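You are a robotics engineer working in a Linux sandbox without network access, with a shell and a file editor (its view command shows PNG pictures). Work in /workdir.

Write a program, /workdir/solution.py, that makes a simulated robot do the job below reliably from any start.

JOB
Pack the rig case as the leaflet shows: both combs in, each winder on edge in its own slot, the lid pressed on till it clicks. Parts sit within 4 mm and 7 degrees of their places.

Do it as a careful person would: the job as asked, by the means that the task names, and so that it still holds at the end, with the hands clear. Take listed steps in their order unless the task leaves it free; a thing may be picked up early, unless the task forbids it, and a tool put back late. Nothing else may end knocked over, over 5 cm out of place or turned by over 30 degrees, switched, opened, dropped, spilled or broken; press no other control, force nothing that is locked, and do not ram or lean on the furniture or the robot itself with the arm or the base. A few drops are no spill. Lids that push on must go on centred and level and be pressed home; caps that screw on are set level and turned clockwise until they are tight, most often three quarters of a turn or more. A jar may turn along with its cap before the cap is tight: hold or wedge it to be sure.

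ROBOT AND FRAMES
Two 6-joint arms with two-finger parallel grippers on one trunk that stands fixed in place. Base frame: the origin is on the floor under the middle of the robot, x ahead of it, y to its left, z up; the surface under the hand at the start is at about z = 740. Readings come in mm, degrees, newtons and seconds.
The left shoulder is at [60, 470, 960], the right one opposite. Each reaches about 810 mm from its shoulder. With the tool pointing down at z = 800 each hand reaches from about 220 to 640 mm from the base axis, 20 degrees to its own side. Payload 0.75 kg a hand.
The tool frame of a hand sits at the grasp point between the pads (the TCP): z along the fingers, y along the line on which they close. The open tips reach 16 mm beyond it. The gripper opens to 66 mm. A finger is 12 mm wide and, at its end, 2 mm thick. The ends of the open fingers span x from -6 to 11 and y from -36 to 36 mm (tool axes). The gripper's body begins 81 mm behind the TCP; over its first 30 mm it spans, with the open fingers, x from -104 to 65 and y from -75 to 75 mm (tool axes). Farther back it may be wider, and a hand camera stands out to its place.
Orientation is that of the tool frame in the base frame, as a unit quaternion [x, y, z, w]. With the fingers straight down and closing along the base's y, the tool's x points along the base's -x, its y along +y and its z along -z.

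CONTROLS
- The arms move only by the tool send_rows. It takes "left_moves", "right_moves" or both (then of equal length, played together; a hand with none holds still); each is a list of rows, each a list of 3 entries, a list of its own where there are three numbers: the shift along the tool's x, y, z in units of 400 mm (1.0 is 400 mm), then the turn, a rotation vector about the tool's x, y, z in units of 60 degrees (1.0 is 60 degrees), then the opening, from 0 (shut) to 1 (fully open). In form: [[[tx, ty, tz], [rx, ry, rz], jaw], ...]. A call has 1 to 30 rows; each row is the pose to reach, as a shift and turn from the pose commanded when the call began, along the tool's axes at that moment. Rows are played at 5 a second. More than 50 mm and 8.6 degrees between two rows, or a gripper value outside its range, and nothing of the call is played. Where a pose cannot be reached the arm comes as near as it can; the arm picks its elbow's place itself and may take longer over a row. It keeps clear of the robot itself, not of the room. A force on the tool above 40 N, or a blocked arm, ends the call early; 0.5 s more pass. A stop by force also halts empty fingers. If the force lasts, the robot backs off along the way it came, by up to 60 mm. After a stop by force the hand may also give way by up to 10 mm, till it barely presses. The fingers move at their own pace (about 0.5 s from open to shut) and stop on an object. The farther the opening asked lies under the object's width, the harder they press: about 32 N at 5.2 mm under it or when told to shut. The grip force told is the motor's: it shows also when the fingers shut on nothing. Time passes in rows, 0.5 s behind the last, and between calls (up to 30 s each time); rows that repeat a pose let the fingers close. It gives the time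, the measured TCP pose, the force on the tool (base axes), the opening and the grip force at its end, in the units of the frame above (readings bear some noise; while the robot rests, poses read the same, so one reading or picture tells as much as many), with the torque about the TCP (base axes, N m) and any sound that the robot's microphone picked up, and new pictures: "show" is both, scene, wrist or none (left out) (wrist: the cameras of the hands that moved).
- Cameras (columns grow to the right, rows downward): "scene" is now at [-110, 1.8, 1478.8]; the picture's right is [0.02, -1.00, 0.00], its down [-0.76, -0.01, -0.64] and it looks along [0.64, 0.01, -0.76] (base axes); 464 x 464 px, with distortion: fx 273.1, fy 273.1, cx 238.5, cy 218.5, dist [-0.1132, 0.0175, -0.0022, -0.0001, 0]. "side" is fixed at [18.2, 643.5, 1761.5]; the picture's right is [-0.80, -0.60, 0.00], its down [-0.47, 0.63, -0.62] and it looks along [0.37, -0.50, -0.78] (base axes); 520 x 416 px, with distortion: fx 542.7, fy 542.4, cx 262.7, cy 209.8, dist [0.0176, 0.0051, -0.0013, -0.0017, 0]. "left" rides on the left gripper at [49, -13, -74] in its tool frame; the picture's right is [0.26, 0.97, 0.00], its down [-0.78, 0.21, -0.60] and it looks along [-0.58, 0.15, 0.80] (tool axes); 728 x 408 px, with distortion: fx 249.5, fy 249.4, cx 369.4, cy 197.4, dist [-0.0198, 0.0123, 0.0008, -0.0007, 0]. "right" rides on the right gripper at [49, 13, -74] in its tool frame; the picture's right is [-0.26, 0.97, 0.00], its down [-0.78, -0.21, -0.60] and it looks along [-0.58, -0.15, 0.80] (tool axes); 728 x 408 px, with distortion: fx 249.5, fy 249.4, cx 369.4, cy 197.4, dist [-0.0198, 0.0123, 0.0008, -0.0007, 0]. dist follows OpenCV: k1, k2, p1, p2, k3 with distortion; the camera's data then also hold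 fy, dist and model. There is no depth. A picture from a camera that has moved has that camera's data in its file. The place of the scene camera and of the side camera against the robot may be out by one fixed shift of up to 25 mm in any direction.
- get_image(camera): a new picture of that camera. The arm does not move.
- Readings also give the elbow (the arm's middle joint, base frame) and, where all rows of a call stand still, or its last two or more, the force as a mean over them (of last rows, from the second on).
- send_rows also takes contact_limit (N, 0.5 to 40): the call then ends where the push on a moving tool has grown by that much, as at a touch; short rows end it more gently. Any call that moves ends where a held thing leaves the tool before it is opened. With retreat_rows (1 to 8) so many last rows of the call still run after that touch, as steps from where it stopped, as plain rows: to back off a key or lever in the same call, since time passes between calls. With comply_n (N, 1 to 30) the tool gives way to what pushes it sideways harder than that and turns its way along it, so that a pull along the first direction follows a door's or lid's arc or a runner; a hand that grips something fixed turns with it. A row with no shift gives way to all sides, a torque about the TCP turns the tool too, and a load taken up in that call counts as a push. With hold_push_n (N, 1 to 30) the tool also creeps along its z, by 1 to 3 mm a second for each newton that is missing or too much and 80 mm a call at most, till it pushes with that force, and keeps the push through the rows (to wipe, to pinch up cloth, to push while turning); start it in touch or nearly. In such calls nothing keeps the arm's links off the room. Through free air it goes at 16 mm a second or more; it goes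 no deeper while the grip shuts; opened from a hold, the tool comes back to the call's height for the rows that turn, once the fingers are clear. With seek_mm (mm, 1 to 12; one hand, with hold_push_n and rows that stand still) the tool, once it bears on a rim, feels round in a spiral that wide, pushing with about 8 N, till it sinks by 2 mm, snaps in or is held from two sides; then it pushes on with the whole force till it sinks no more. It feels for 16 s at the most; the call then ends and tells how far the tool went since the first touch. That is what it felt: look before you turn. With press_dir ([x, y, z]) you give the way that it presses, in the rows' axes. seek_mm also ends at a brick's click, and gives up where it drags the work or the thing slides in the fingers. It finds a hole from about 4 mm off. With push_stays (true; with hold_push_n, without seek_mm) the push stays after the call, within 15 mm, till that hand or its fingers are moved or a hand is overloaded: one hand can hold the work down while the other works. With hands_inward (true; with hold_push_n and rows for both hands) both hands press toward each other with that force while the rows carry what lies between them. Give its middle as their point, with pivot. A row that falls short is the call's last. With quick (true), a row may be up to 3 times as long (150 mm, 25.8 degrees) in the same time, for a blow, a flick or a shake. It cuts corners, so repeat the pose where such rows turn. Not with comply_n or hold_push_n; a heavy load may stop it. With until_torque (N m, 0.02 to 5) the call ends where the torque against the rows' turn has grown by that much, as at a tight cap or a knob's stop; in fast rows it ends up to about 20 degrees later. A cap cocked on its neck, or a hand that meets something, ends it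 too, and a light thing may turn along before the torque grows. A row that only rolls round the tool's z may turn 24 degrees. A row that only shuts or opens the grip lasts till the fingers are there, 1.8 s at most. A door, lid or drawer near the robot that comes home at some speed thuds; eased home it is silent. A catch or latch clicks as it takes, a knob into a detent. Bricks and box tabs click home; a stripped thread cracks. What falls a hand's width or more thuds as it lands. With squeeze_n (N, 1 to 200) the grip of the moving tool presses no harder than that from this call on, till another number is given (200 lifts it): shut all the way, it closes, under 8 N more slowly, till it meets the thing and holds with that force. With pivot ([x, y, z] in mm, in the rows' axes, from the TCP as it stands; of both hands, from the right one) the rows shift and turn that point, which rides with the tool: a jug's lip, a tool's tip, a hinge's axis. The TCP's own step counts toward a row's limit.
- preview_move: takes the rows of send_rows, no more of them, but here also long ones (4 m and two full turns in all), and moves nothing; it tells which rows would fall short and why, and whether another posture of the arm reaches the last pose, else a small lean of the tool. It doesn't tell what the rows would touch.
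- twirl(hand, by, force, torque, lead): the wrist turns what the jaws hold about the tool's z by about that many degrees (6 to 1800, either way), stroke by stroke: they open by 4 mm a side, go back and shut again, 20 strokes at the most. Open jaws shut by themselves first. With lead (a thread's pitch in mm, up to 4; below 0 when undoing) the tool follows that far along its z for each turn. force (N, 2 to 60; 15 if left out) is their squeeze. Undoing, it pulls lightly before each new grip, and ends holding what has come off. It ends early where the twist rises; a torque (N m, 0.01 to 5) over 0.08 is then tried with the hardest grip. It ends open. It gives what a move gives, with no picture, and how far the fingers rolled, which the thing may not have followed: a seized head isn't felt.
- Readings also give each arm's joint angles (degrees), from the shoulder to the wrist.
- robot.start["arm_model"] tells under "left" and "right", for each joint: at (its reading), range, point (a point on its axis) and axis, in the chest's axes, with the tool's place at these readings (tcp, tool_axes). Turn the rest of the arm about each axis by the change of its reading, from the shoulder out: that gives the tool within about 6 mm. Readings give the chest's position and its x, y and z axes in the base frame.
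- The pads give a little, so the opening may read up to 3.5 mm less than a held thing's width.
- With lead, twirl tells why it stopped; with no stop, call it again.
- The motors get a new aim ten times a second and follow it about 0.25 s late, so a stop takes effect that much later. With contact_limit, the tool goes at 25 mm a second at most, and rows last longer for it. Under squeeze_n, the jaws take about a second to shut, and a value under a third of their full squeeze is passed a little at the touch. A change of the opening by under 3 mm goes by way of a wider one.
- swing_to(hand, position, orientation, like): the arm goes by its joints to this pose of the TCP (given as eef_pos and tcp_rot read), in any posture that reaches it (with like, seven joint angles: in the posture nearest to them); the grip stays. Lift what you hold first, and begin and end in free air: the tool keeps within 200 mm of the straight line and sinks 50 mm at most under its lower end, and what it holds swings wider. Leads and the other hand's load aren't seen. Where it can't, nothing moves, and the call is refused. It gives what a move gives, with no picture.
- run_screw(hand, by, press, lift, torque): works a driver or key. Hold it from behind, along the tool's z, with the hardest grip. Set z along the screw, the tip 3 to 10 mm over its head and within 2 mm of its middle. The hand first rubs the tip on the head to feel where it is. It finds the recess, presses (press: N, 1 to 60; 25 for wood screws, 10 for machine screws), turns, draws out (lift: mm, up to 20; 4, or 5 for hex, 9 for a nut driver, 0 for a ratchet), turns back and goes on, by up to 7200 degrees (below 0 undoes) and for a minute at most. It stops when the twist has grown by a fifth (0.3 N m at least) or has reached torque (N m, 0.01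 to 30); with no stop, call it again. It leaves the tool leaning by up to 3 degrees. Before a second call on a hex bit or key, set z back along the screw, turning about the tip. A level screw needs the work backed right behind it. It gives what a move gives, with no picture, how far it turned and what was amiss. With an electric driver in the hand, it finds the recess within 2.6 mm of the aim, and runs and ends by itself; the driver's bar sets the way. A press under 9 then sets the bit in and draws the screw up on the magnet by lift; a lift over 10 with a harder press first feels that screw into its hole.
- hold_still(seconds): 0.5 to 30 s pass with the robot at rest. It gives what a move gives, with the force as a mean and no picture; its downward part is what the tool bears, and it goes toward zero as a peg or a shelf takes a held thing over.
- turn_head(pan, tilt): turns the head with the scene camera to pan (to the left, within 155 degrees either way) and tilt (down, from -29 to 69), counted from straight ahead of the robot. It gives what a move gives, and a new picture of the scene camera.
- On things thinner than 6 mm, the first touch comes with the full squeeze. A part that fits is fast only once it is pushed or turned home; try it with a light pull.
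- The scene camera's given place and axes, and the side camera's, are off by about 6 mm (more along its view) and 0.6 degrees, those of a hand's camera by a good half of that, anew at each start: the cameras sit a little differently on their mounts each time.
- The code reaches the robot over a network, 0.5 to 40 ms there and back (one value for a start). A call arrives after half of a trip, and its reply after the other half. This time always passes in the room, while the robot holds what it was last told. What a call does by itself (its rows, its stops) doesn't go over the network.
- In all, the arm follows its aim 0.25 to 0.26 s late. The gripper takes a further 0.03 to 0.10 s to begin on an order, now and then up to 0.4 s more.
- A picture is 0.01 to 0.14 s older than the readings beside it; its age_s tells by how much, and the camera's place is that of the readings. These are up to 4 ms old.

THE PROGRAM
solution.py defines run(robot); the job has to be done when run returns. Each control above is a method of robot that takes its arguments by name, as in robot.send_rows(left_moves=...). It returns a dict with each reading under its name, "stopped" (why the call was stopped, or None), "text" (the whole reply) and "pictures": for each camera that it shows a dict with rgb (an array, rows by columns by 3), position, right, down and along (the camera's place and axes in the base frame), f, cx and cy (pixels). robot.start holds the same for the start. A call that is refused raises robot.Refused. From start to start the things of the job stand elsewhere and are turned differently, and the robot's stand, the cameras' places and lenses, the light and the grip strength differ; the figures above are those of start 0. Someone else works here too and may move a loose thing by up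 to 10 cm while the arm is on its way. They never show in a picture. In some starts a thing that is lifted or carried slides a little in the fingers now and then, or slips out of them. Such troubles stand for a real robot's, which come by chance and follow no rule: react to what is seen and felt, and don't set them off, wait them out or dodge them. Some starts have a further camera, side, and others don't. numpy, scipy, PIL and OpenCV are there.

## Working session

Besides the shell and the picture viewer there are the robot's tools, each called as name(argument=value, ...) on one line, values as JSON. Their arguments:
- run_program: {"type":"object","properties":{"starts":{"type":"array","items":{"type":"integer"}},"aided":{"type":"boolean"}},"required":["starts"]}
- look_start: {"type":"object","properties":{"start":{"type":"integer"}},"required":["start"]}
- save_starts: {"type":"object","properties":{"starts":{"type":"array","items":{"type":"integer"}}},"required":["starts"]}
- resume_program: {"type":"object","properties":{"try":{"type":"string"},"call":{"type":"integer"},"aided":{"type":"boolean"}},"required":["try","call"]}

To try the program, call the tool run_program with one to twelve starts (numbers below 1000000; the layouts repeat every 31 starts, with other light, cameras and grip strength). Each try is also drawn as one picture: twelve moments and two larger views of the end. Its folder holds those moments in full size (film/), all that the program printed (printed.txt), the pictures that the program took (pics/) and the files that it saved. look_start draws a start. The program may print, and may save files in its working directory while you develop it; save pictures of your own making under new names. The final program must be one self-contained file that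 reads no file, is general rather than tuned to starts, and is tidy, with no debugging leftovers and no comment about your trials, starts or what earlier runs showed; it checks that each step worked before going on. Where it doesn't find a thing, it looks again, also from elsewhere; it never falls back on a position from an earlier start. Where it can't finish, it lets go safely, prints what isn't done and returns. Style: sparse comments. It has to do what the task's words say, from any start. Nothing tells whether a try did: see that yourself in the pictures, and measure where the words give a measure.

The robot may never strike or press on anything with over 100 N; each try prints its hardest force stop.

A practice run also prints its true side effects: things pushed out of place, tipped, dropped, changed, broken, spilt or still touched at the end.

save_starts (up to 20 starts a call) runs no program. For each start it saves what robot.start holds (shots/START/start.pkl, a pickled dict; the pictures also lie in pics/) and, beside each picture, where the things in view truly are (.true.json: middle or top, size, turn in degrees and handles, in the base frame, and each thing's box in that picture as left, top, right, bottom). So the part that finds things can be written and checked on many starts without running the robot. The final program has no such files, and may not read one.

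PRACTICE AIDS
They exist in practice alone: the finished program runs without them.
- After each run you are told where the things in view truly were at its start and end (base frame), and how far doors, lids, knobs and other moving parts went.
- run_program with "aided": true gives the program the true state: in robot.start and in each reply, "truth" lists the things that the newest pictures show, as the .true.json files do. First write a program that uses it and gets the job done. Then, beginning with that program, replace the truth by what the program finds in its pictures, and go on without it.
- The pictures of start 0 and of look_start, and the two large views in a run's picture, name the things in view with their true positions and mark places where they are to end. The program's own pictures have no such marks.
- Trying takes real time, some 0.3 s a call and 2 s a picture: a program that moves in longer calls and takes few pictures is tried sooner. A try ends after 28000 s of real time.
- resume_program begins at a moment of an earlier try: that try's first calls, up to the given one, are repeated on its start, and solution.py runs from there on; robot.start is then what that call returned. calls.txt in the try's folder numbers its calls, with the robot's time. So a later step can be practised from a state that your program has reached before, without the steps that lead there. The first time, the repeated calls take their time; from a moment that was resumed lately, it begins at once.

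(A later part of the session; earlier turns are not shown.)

View /workdir/v/a.png

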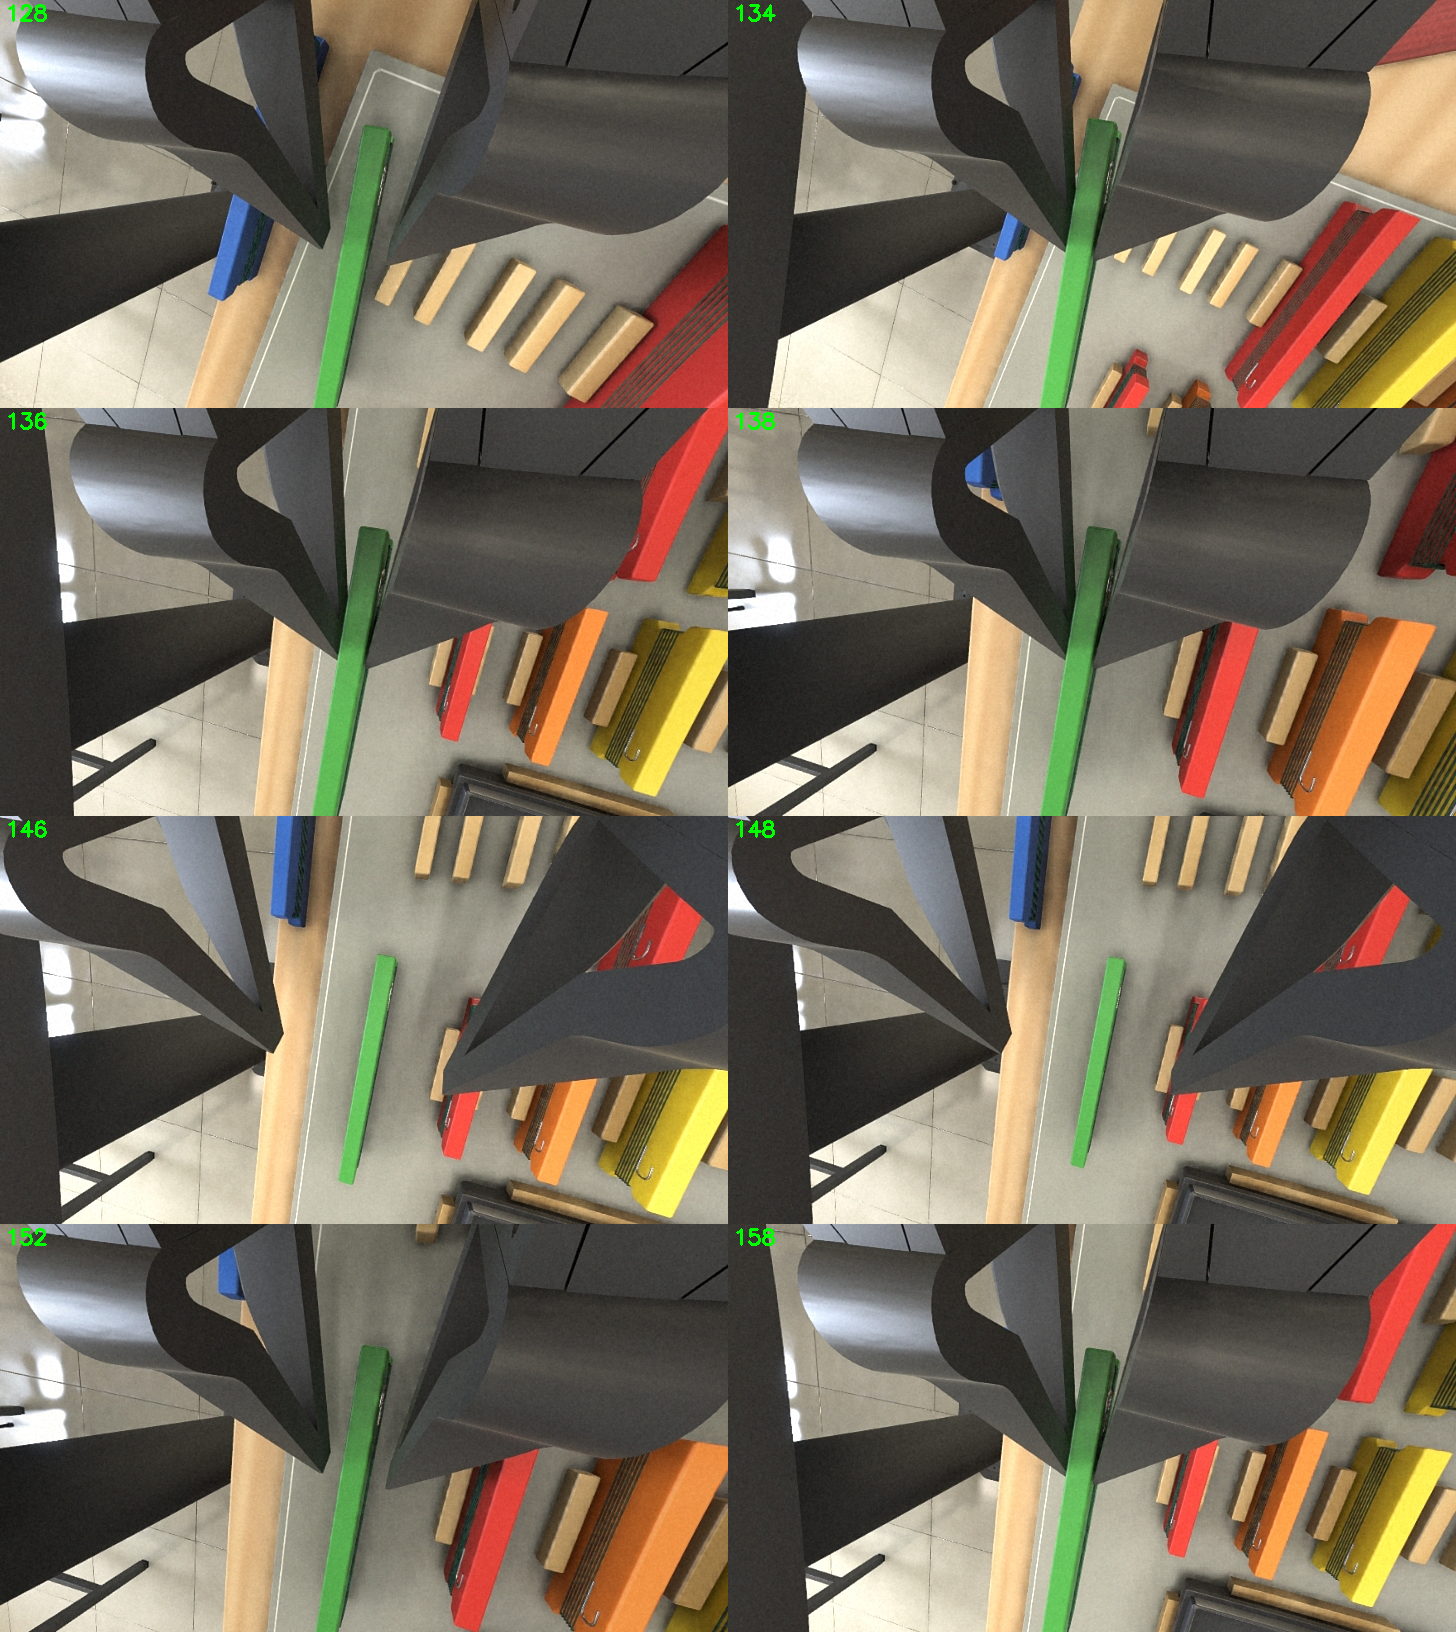

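```bash
cd /workdir && cmp solution.py final_040.py && echo same && wc -l solution.py && ls && diff -r src src_040 && echo srcsame
```

```text
same
1998 solution.py
G.json
__pycache__
aid.py
along.py
bright.py
bright2.py
bun.py
bun2.py
desc.py
dev.py
drift.py
ds
dsl.py
ed.py
exp.py
expo.py
fin.py
final.py
final_031.py
final_034.py
final_040.py
fing.py
fitlid.py
fr.py
fr2.py
goodbad.py
held.py
kerr.pkl
kerr.py
kerr2.py
keys.py
lag.pkl
lagdata.py
lagfit.py
leaf.pkl
leafmos.py
lg.sh
mk.sh
mkcal.py
mkcomb.py
mkds.py
mkds2.py
mkfol.py
mkheld.py
mklid.py
moved.py
ov.py
ov2.py
pf.py
pic.py
pics
plantest.py
probe_lib.py
pt.sh
rec.py
replay.py
res.py
rp.py
runs
see.py
shots
snap.py
solution.py
src
src_015
src_018
src_020
src_024
src_025
src_027
src_031
src_034
src_036
src_037
src_040
src_old
start0
t1.py
t10.py
t10b.py
t10c.py
t4.py
t4lib.py
t5.py
t6.py
tab.py
tab.txt
tast.py
tb.py
tcal.py
tch.py
tcomb.py
tcomb2.py
tconf.py
tconf2.py
tcrowd.py
tf.py
tfind.py
tfol.py
tfol2.py
tg.py
th.py
thp.py
thv.py
tl.py
tl2.py
tleaf.py
tleaf2.py
tleaf3.py
tlev.py
tlid.py
tmap.py
tprev.py
tsearch.py
tslide.py
tsurv.py
tways.py
v
x_drag.py
x_resume.py
srcsame
```

```bash
cd /workdir && cat src/i_pack.py
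```

```text
# ---------------------------------------------------------------- picking and placing

def approach(cell, thing, giver=None):
    """Brings a hand over the part and looks, until the part is seen to lie as planned."""
    for attempt in range(4):
        if thing.pose is None:
            raise Setback('not found')
        plan, before = plan_move(cell, thing, giver), thing.pose
        normal = (thing.pose @ turn(EX, 90 * plan.face))[:3, 2]
        plan.arm.jaw = 2 * girth(thing, plan.face)[0] + 30 if giver else WIDE
        cell.transit(plan.arm, shifted(thing.pose @ plan.grasp, HOVER * normal))
        view, rivals = cell.look(plan.arm), []
        if not giver:
            terrain = cell.terrain(thing)
            thing.pose = terrain.settled(thing)
            rivals = [T for T in (before, terrain.levelled(thing, before)) if max(apart(T, thing.pose)) > 3]
            rivals += [before @ turn(EX, roll) for roll in (-30, -15, 15, 30)] * (thing.winder and thing.face() % 2)
        rivals += [thing.pose @ turn(EX, 180)] * (thing.kind == 'comb' and plan.face % 2)
        if not cell.follow(view, thing, spread([4, 4, 2], [2.5, 2.5, 4]), rivals):
            thing.pose = thing.pose if giver else None
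            raise Setback('not where it was')
        if not (attempt or giver) and strike_missing(cell, Chart(view), thing):
            take_stock(cell, thing)
        elif max(apart(before, thing.pose)) < 6:
            return plan
    raise Setback('does not lie still')


def drag(cell, thing, plan):
    arm, tool, offset = plan.arm, thing.pose @ plan.grasp, gap(thing.pose, plan.goal)[:3]
    offset += 2 * unit(offset * [1, 1, 0])
    thing.drags += 1
    cell.set_jaw(arm, 0)
    cell.glide(arm, shifted(tool, 12 * EZ), pace=.2)
    cell.glide(arm, *(shifted(tool, way) for way in (-10 * EZ, offset - 10 * EZ, offset + 50 * EZ)), pace=.12)
    unmoved = [thing.pose @ turn(EX, roll) for roll in (-18, 0, 18)]
    thing.pose, arm.jaw = plan.goal, WIDE
    if not cell.follow(cell.look(arm), thing, spread([6, 6, 2], [3, 3, 6]), unmoved):
        thing.pose = None
        raise Setback('did not slide as meant')
    note('dragged', thing, plan.goal)


def pick(cell, thing, plan, giver=None):
    """Takes the part from where it lies, or from the other hand."""
    arm, width, terrain = plan.arm, 2 * girth(thing, plan.face)[0], cell.terrain(thing)
    normal, tool = (thing.pose @ turn(EX, 90 * plan.face))[:3, 2], thing.pose @ plan.grasp
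    openings = np.minimum(plan.span + np.array([16, 13, 10, 7]), WIDE)
    arm.jaw = min(openings, key=lambda opening: terrain.crowding(tool, opening) - opening / 4)
    cell.glide(arm, shifted(tool, 20 * normal), pace=.2)
    for step, height in enumerate((12, 4, 0, 0)):
        if step == 2 and not cell.follow(cell.look(arm), thing, spread(1.5, 2)):
            raise Setback('not seen between the fingers')
        pad = apply(arm.tool, PAD)
        miss = apply(thing.pose @ plan.grasp, PAD) + height * normal - pad
        note('pickmiss %d %s jaw %.1f span %.1f' % (step, (miss @ np.c_[tool[:3, 1], normal]).round(1), arm.jaw, plan.span))
        if norm(miss) > 1.2:
            cell.nudge(arm, miss, pad)
    note('grasp', thing, arm.tool @ inv(plan.grasp))
    cell.set_jaw(arm, 0)
    if not width - 5 < arm.width < plan.span + 4:
        thing.pose = thing.pose if giver else None
        raise Setback('the fingers missed it')
    arm.load, arm.grip, arm.source = thing, inv(plan.held), giver.source if giver else thing.pose
    if giver:
        giver.load = None
        cell.set_jaw(giver, giver.width + 12)
        cell.withdraw(giver, 55)
        cell.park(giver)
    else:
        cell.glide(arm, shifted(arm.tool, (52 - apply(thing.pose, thing.hull)[:, 2].min()) * EZ), pace=.3)
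    askew = [arm.tool @ inv(nudged(plan.held, share * gap(plan.held, plan.grasp) * [0, 0, 0, 0, 1, 1]))
             for share in np.linspace(0, 1, int(apart(plan.held, plan.grasp)[1] / 7) + 1)[1:] if width > 20]
    cell.follow_load(arm, cell.look(arm), askew)
    note('held %s' % (gap(inv(arm.grip), plan.held)[3:] / DEG).round())


def observe(cell, arm, homing):
    """Corrects the load's pose and, on its way home, that of the case and of the comb that takes it."""
    view, base = cell.look(arm), arm.load.base
    if homing:
        cell.follow_case(view)
        if base is not cell.case:
            cell.follow(view, base, spread([.4, .4, .1], [.05, .05, .2]))
        cell.follow_load(arm, view)


def lower(cell, arm, goal, rims):
    """Brings the load over the pose goal() and feels it down past rims at these heights; tells if it got past."""
    thing, top, bottom = arm.load, max(rims, default=0), min(rims, default=0)
    weights, play, near = ([1, .5], 1, 7) if thing.winder else ([1, 1], .3, 3)

    def miss():
        return apply(goal() @ inv(thing.pose), thing.foot) - thing.foot

    observe(cell, arm, rims)
    cell.glide(arm, shifted(goal(), (top + 14) * EZ) @ inv(arm.grip), pace=.2)
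    note('aligned', thing, goal())
    observe(cell, arm, rims)
    held_up = wiggles = slides = 0
    for _ in range(45):
        height, yaw = -miss()[2], gap(thing.pose, goal())[5]
        blocked = held_up > 3 and arm.force[2] > 3 or held_up > 10
        note('p %.1f f %.1f w %d' % (held_up, arm.force[2], wiggles), thing, goal())
        if height < .8 or cell.clicked or blocked and (wiggles == 3 or not rims or height < near):
            break
        if rims and abs(yaw) > play * DEG and (blocked or height > bottom):
            cell.roll(arm, .8 * yaw / arm.tool[2, 2])
        offset = miss()[:2]
        beside = norm(offset * weights) > .5
        if blocked and (slides == 3 or not beside):
            wiggles, slides, step = wiggles + 1, 0, 1 if arm.force[2] < 7 else -1
            cell.wiggle(arm, 1.5 + 1.5 * wiggles, step)
            observe(cell, arm, rims)
        elif blocked:
            slides, step = slides + 1, .5 if arm.force[2] < 7 else -1
            cell.nudge(arm, np.r_[unit(offset) * np.clip(norm(offset), .8, 2.5), -step], thing.foot)
        else:
            wary = beside and any(0 < height - rim < 5 for rim in rims)
            step = 1.5 if wary else min(3.5 if height > bottom - 2 else 5, height + .5)
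            gain = np.interp(norm(offset), (1, 4), (.55, .8))
            cell.nudge(arm, np.r_[np.clip(gain * offset, -3, 3), -step], thing.foot)
        held_up = max((1 if blocked else .85) * held_up + step - (height + miss()[2]), 0)
    past = cell.clicked or not rims or -miss()[2] < bottom - 2.5
    for _ in range(2):
        if past and rims and thing.winder and abs(miss()[1]) > 1.2:
            cell.nudge(arm, .7 * miss() * EY, thing.foot)
            note('centred', thing, goal())
    return past


def place(cell, arm, goal, homing):
    """Sets the load down at a pose, lets go, and looks where it came to lie."""
    thing = arm.load
    base = thing.base if homing else cell.case
    seat = inv(base.pose) @ goal
    cell.transit(arm, shifted(goal, 50 * EZ) @ inv(arm.grip))
    for _ in range(2):
        if lower(cell, arm, lambda: base.pose @ seat, RIMS[thing.kind] if homing else ()):
            break
        cell.glide(arm, shifted(goal, 45 * EZ) @ inv(arm.grip))
    else:
        raise Setback('does not go in')
    let_go(cell, arm)
    if not cell.follow(cell.look(arm), thing, spread([2, 2, 3], 3)):
        thing.pose = None
        raise Setback('not where it was set down')
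    note('released', thing, goal)


def let_go(cell, arm):
    arm.load = None
    if not arm.jaw:
        cell.set_jaw(arm, arm.width + 10)
    cell.withdraw(arm)
    arm.jaw = WIDE


def pack(cell, thing):
    """Brings a part to its place, if need be by way of the other hand or the board; just aside if it is not due."""
    for _ in range(6):
        plan = approach(cell, thing)
        if plan.purpose == 'drag':
            drag(cell, thing, plan)
            continue
        pick(cell, thing, plan)
        arm, tool = plan.arm, plan.goal @ inv(plan.arm.grip)
        cramped = arm.strain(tool) > 30 or cell.terrain().crowding(tool, arm.width + 6) > 18
        if cramped or apart(inv(arm.grip), plan.held)[1] > 14:
            plan = plan._replace(purpose='aside', goal=plan_aside(cell, arm))
        if plan.purpose == 'pass':
            cell.transit(arm, tool)
            cell.follow_load(arm, cell.look(arm))
            plan = approach(cell, thing, arm)
            pick(cell, thing, plan, arm)
        place(cell, plan.arm, plan.goal, plan.purpose == 'home')
        if plan.purpose == 'home':
            break
        if thing is not cell.due:
            return
    if not (thing.check_seat() or audit(cell, [thing])):
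        raise Setback('does not sit right')


def recover(cell):
    """Takes the hands clear of the work, setting down on the board what they hold."""
    for arm in sorted(set(cell.arms) - cell.parked, key=lambda arm: bool(arm.load)):
        arm.mishaps.append(arm.q)
        for attempt in range(4):
            with contextlib.suppress(Setback):
                if arm.load and not cell.clicked and attempt < 3:
                    if not attempt:
                        cell.withdraw(arm, 30)
                    place(cell, arm, plan_aside(cell, arm), False)
                else:
                    let_go(cell, arm)
                break


def press_lid(cell):
    """Presses beside the handle with shut fingers until the lid clicks."""
    spot = cell.lid.home[:3, 3] + [-22, 0, 0]
    _, arm, tool = plan_touch(cell, cell.terrain(), spot, -50 * EZ)
    cell.transit(arm, shifted(tool, 45 * EZ))
    cell.set_jaw(arm, 0)
    cell.glide(arm, shifted(tool, 14 * EZ), pace=.2)
    for _ in range(25):
        cell.shift(arm, np.outer([2, 4], -EZ))
        note('press %.1f %s' % (arm.force[2], np.round(apply(arm.tool, TIP) - spot, 1)))
        if arm.force[2] > (20 if cell.clicked else 33):
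            break
    cell.withdraw(arm, 55)
    if not cell.clicked:
        raise Setback('no click')
```

```bash
cd /workdir && cat src/h_plan.py; cat snap.py; cat mk.sh
```

```text
# ---------------------------------------------------------------- choosing a grasp

Plan = collections.namedtuple('Plan', 'cost arm face grasp span held purpose goal')
HOVER = 55.


def girth(thing, face):
    """Half the width between the fingers and half the height, for a grasp from that face."""
    return thing.handle[[2, 1] if face % 2 else [1, 2]]


def grasps(thing, face):
    """Tool poses in the part's frame that take it from that face, and their costs."""
    length, top = thing.handle[0], girth(thing, face)[1]
    offsets = [-39, -13, 13, 39] if thing.kind == 'comb' else [x for x in range(-48, 49, 12) if abs(x) < length - 12]
    tools, costs = [], []
    for flip, pitch, offset, shallow in itertools.product((0, 180), range(-48, 49, 8), offsets, (0, 4)):
        lowest = (TIP - PAD)[2] * np.cos(pitch * DEG) + 5 * abs(np.sin(pitch * DEG))
        height = max(top - 7, lowest + 1.2 - top) + shallow
        if height - lowest < top - 6:
            tools.append(turn(EX, 90 * face) @ turn(EZ, flip) @ pose((offset, 0, height)) @ DOWN
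                         @ turn(EY, pitch) @ pose(-PAD))
            wanted = .55 * length * np.sign(pitch + .1) * (face % 2)
            costs.append(((pitch - 20) / 24) ** 2 + ((offset - wanted) / (18 if thing.winder else 12)) ** 2 + shallow)
    return np.array(tools), np.array(costs)


def pick_costs(arm, thing, T, face, tools, terrain):
    """For each grasp the cheapest way to make it, askew if the arm is too short for a square one."""
    width, top = girth(thing, face)
    U = turn(EX, 90 * face)
    pads = np.tile(np.eye(4), (len(tools), 1, 1))
    pads[:, :3, 3] = tools[:, :3] @ np.r_[PAD, 1]
    best, made, spans = np.full(len(tools), np.inf), tools.copy(), np.zeros(len(tools))
    resting = terrain.depth(apply(T, thing.hull), 4) + 3
    skews = [(((roll * width / 10) ** 2 / min(top, 12) + (yaw / 7) ** 2), roll, yaw)
             for roll in range(-30, 31, 5) for yaw in range(-48, 49, 8) if width * abs(np.sin(roll * DEG)) < .35 * top]
    for penalty, roll, yaw in sorted(skews):
        lift = (width + 5) * abs(np.sin(roll * DEG)) * (top < 10)
        slants = np.abs([roll, yaw]) * DEG
        span = (2 * width + 10 * np.sin(slants).sum()) / np.cos(slants).prod()
        local = pads @ U @ pose(lift * EZ) @ turn(EZ, yaw) @ turn(EX, roll) @ inv(U) @ np.linalg.inv(pads) @ tools
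        world = T @ local
        cost = penalty + np.maximum(arm.strain(world), arm.strain(shifted(world, HOVER * EZ)) / 2)
        hopeful = np.flatnonzero(cost < best)
        swung = apply(world[hopeful] @ np.linalg.inv(tools[hopeful]), thing.hull)
        cost[hopeful] += terrain.crowding(world[hopeful], span + 10) + (terrain.depth(swung, 4) - resting).clip(0) / 2
        better = cost < best
        best[better], made[better], spans[better] = cost[better], local[better], span
    return best, made, spans


def goal_costs(arm, thing, face, tools, goals, penalties, terrain=None):
    """For each grasp the cheapest of the part's goal poses, and its cost."""
    world = goals[:, None] @ tools
    cost = penalties[:, None] + np.maximum(arm.strain(world), arm.strain(shifted(world, HOVER * EZ)) / 2)
    cost[world[..., 2, 2] > -.4] = np.inf
    if terrain:
        cost[np.isfinite(cost)] += terrain.crowding(world[np.isfinite(cost)], 2 * girth(thing, face)[0] + 6)
    return cost.min(0), goals[cost.argmin(0)]


def homes(thing):
    """The part's packed poses with their costs; a winder may go into its slot leaning a little."""
    foot, scale = -thing.half[2] * EZ * .5, 3 if thing.winder else .8
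    options = [(like, (lean / scale) ** 2) for lean in range(-12, 13, 2)
               for like in thing.likes(thing.home @ about(foot, turn(EX, lean)))]
    return tuple(np.array(column) for column in zip(*options))


def free_spots(thing, face, terrain, otherwise):
    """Poses with that face up on empty parts of the board; if there is none, the pose `otherwise`."""
    stance = turn(EZ, 90) @ turn(EX, -90 * face)
    hull = apply(stance, thing.hull)
    places = lattice((-145, -330), (95, 330), (15, 30)) @ np.eye(2, 3) - hull[:, 2].min() * EZ
    free = terrain.height(places[:, None] + hull, 20).max(1) < 1
    free &= terrain.height(places[:, None] + 1.2 * hull.clip(-70, 70)).min(1) > -1
    return np.array([pose(place) @ turn(EZ, yaw) @ stance for place in places[free] for yaw in (0, 180)] or [otherwise])


def plan_move(cell, thing, giver=None):
    """The best next move for a part: home, or first onto the board, into the other hand, or along the table."""
    terrain, across = cell.terrain(thing), np.cross(EZ, thing.pose[:3, 0])
    ups = [EZ - EY * giver.side] if giver else [EZ + .45 * side * across for side in SIDES]
    plans = [plan for face in set(map(thing.face, ups)) for plan in grasp_plans(cell, thing, face, terrain, giver)]
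    if not giver and girth(thing, thing.face())[1] < 10 and cheapest(plans).cost > 20:
        plans += drag_plans(cell, thing, thing.face(), terrain)
    best = cheapest(plans)
    if best.cost > 150:
        raise Setback('no grasp in reach')
    return best


def grasp_plans(cell, thing, face, terrain, giver):
    """The best grasp from that face for each free arm and each purpose."""
    upright = face % 2 == 0 if thing.winder else face == 0
    tools, base = grasps(thing, face)
    spots = free_spots(thing, face, terrain, giver.source if giver else thing.pose)
    onward = norm(spots[:, :3, 3] - thing.pose[:3, 3]) / 300 + (5 if upright or giver else 15)
    homeward = upright and thing is cell.due
    homing = {arm: goal_costs(arm, thing, face, tools, *homes(thing), terrain) for arm in cell.arms if homeward}
    if homeward:
        onward += np.min([(arm.strain(spots[:, None] @ tools) + base + homing[arm][0]).min(1) for arm in homing], 0)
    for arm in cell.arms:
        if arm is giver:
            continue
        cost, made, spans = pick_costs(arm, thing, thing.pose, face, tools, terrain)
        if giver:
            hand = np.vstack([finger_points(2 * girth(thing, face)[0] + 16), HOUSING_POINTS])
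            room = hand_distance(apply(inv(giver.tool) @ thing.pose @ made, hand), giver.width + 10)
            cost += (10 - room).clip(0) ** 2
        routes = {'aside': goal_costs(arm, thing, face, tools, spots, onward)}
        if homeward:
            routes['home'] = homing[arm]
        elif not (upright or giver):
            routes['pass'] = pass_costs(arm, thing, face, tools, terrain)
        for purpose, (ending, goals) in routes.items():
            k = np.argmin(base + cost + ending)
            yield Plan(base[k] + cost[k] + ending[k], arm, face, made[k], spans[k], tools[k], purpose, goals[k])


def pass_costs(arm, thing, face, tools, terrain):
    """As goal_costs, for holding the part out between the arms with its next face and a free end toward the other."""
    place = pose((*apply(arm.stand, 390 * EX)[:2], 85)) @ turn(EX, -45 * arm.side)
    goals = np.array([place @ turn(EZ, yaw) @ turn(EX, -90 * face) for yaw in (0, 180)])
    bottom_offered = (goals[:, 2, 2] < 0) * (2 if thing.winder or face == 2 else 40)
    cost, goals = goal_costs(arm, thing, face, tools, goals, bottom_offered, terrain)
    covered = apply(tools, PAD - np.outer([15, 70], EZ))[..., 0]
    free_end = thing.half[0] + np.maximum(covered.min(1), -covered.max(1))
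    return cost + (48 - free_end).clip(0) ** 2 / 2, goals


def drag_plans(cell, thing, face, terrain):
    """Ways to slide a flat part under a fingertip to where it can be grasped."""
    (tools, base), top = grasps(thing, face), girth(thing, face)[1]
    level = turn(EZ, heading(thing.pose[:3, 0])) @ turn(EX, -90 * face)
    core = thing.hull * (1 - [8, 1, 4] / thing.half)
    lying, (along, across, _) = apply(thing.pose, core), (thing.pose @ turn(EX, 90 * face))[:3, :3].T
    xs = np.unique(np.clip(thing.pose[0, 3] + np.array([-25, -12, -6, 0, 6, 12, 20, 35]), TABLE_EDGE + 12, 205))
    for x, dy in itertools.product(xs, (0, -40, 40, -100, 100, -170, 170, -250, 250)):
        goal = shifted(level, (x, thing.pose[1, 3] + dy, 0))
        ground = terrain.height(apply(goal, core))
        goal[2, 3] = ground.max() + top
        offset = gap(thing.pose, goal)[:3]
        swept = lying + np.linspace(0, offset * [1, 1, 0], 30)[:, None]
        free = terrain.depth(swept, 0).max() < terrain.depth(lying, 0) + 1 and abs(goal[1, 3]) < 410 - thing.half[0]
        if free and np.ptp(ground) < 1 and norm(offset[:2]) > 3 * max(1, -offset[2]):
            cost = min((pick_costs(arm, thing, goal, face, tools, terrain)[0] + base).min() for arm in cell.arms)
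            ahead, downhill = np.clip(offset @ along / 300, -.35, .35), -5 * along[2]
            spot = thing.pose[:3, 3] + along * thing.half[0] * np.clip(ahead + downhill, -.55, .55) + top * EZ
            effort, arm, tool = plan_touch(cell, terrain, spot, -10 * EZ, offset - 10 * EZ)
            grasp = inv(thing.pose) @ tool
            cost += 8 - min(12 * abs(downhill), 9) + norm(offset) / 50 + effort / 2
            cost += 60 * across[2] ** 2 + thing.drags ** 2
            yield Plan(cost, arm, face, grasp, 0, grasp, 'drag', goal)


def plan_aside(cell, arm):
    """A free place on the board for what the hand holds; if need be, setting it down swivels it in the fingers."""
    thing, terrain, options = arm.load, cell.terrain(), []
    face = thing.face(-arm.tool[:3, 2])
    spots = free_spots(thing, face, terrain, arm.source)
    way = norm(spots[:, :3, 3] - thing.pose[:3, 3]) / 100 - 2 * spots[:, :3, 0] @ thing.pose[:3, 0]
    for swivel in range(-24, 25, 8):
        tools = spots @ inv(about(PAD, turn(EY, swivel)) @ arm.grip)
        cost = way + arm.strain(tools) + terrain.crowding(tools, arm.width + 6) + abs(swivel)
        options.append((cost.min(), tools[cost.argmin()] @ arm.grip))
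    cost, goal = cheapest(options)
    if not np.isfinite(cost):
        raise Setback('no free place in reach')
    return goal


def plan_touch(cell, terrain, spot, *ways):
    """The cost, the arm and the pose of its shut fingers on a point, from where they can push these ways."""
    options = []
    for arm in cell.arms:
        tools = arm.leanings(spot) @ DOWN @ pose(-TIP)
        tools[:, :3, 3] += tools[:, :3, 0] * np.clip(30 * tools[:, 2, :1], -5, 5)
        cost = sum(arm.strain(shifted(tools, way)) for way in (HOVER * EZ, *ways)) + 8 * (1 + tools[:, 2, 2])
        cost += terrain.crowding(shifted(tools, 2 * EZ), 0) + 4 * abs(tools[:, 2, 1]) + .5 * (arm in cell.parked)
        options.append((cost.min(), arm, tools[cost.argmin()]))
    return cheapest(options)
# snap.py run calls : pickles the cell as it was at those looks; restore(G, run, call) -> cell, view
import sys
from replay import *
def restore(G,run,n):
    S=pickle.load(open('/tmp/snap_%s_%s.pkl'%(run,n),'rb'))
    c=G['Cell'](Replay('runs/'+run)); c.leaflet=S['leaflet']
    G['give_seats'](c,{'long':['red','yellow','blue','orange','green'],'short':['blue','green','orange','red','yellow']})
    for t,(p,k) in zip(c.things,S['things']): t.pose,t.packed=p,k
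    for a,d in zip(c.arms,S['arms']): a.__dict__.update(d)
    v=G['View'].__new__(G['View']); v.__dict__.update(S['view'])
    return c,v
if __name__=='__main__':
    d='runs/'+sys.argv[1]; G=load(d+'/solution.py'); want=eval(sys.argv[2])
    def hook(kind,v,c,x):
        if kind=='look' and v.n in want:
            pickle.dump(dict(leaflet=c.leaflet,things=[(t.pose,t.packed) for t in c.things],view={k:w for k,w in v.__dict__.items() if k not in('last','fits')},
              arms=[{k:v for k,v in a.__dict__.items() if k not in ('kin','load')} for a in c.arms]),open('/tmp/snap_%s_%s.pkl'%(sys.argv[1],v.n),'wb'))
    G['HOOK']=hook
    replay(G,d,max(want))
#!/bin/bash
# mk.sh [extra files] : dev build
cd /workdir; (echo "import os; os.environ['OMP_NUM_THREADS']=os.environ['OPENBLAS_NUM_THREADS']='1'"; cat src/*.py "$@" rec.py) > solution.py; python3 -m py_compile solution.py
```

```bash
cd /workdir; ls runs | tail -30; cat runs/040_start34125/printed.txt | head; wc -l runs/040_*/calls.txt; cat replay.py; cat lg.sh
```

```text
036_start12423
036_start12431
036_start12451
036_start12454
036_start15509
036_start31004
037_start12404
037_start12411
037_start12412
037_start12415
037_start12418
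037_start12426
037_start12433
037_start12445
037_start12446
037_start12450
038_start12433
039_start12433
040_start34102
040_start34103
040_start34106
040_start34110
040_start34112
040_start34118
040_start34123
040_start34124
040_start34125
040_start34126
040_start34127
040_start34128
long green winder: does not sit right
long green winder: does not sit right
long green winder: does not sit right
The case is packed and its lid has clicked.
   550 runs/040_start34102/calls.txt
   530 runs/040_start34103/calls.txt
   591 runs/040_start34106/calls.txt
   526 runs/040_start34110/calls.txt
   495 runs/040_start34112/calls.txt
   444 runs/040_start34118/calls.txt
   503 runs/040_start34123/calls.txt
   521 runs/040_start34124/calls.txt
   990 runs/040_start34125/calls.txt
   558 runs/040_start34126/calls.txt
   656 runs/040_start34127/calls.txt
   531 runs/040_start34128/calls.txt
  6895 total
import os,sys,pickle,glob
os.environ['LOGF']=os.environ.get('LOGF','/tmp/replay.log')
import cv2
class Done(BaseException): pass
def records(d):
    f=open(d+'/rec.pkl','rb'); out=[]
    while True:
        try: out.append(pickle.load(f))
        except Exception: return out
def with_rgb(d,n,r):
    r=dict(r); r['pictures']={c:{**p,'rgb':cv2.imread('%s/pics/%03d_%s.png'%(d,n,c))[...,::-1]} for c,p in r['pictures'].items()}
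    return r
class Replay:
    class Refused(Exception): pass
    def __init__(s,d,until=10**9):
        s.d=d; s.L=records(d)[:until+1]; s.n=0; s.start=with_rgb(d,0,s.L[0][2]); s.nums=sorted({int(os.path.basename(f).split('_')[0]) for f in glob.glob(d+'/pics/*.png')})[1:]
    def __getattr__(s,name):
        def call(**kw):
            s.n+=1
            if s.n>=len(s.L): raise Done()
            nm,k,r=s.L[s.n]
            if nm!=name or set(k)!=set(kw): print('DIVERGED at',s.n,nm,list(k),name,list(kw)); raise Done()
            if isinstance(r,str): raise s.Refused(r)
            return with_rgb(s.d,s.nums.pop(0),r) if r['pictures'] else r
        return call
def load(path):
    G={'__name__':'sol'}; exec(compile(open(path).read(),path,'exec'),G); return G
def replay(G,d,until=10**9):
    try: G['run'](Replay(d,until))
    except Done: pass
#!/bin/bash
# lg.sh run from to
awk -F'[[ ]' -v a=$2 -v b=$3 '($2>=a&&$2<=b)' runs/$1/log.txt | grep -v "follow case" | sed 's/ winder//; s/moved \[[^]]*\]//; s/corr \[[^]]*\]//; s/ [0-9]*s\]/]/; s/  */ /g' | cut -c1-${4:-170}
```

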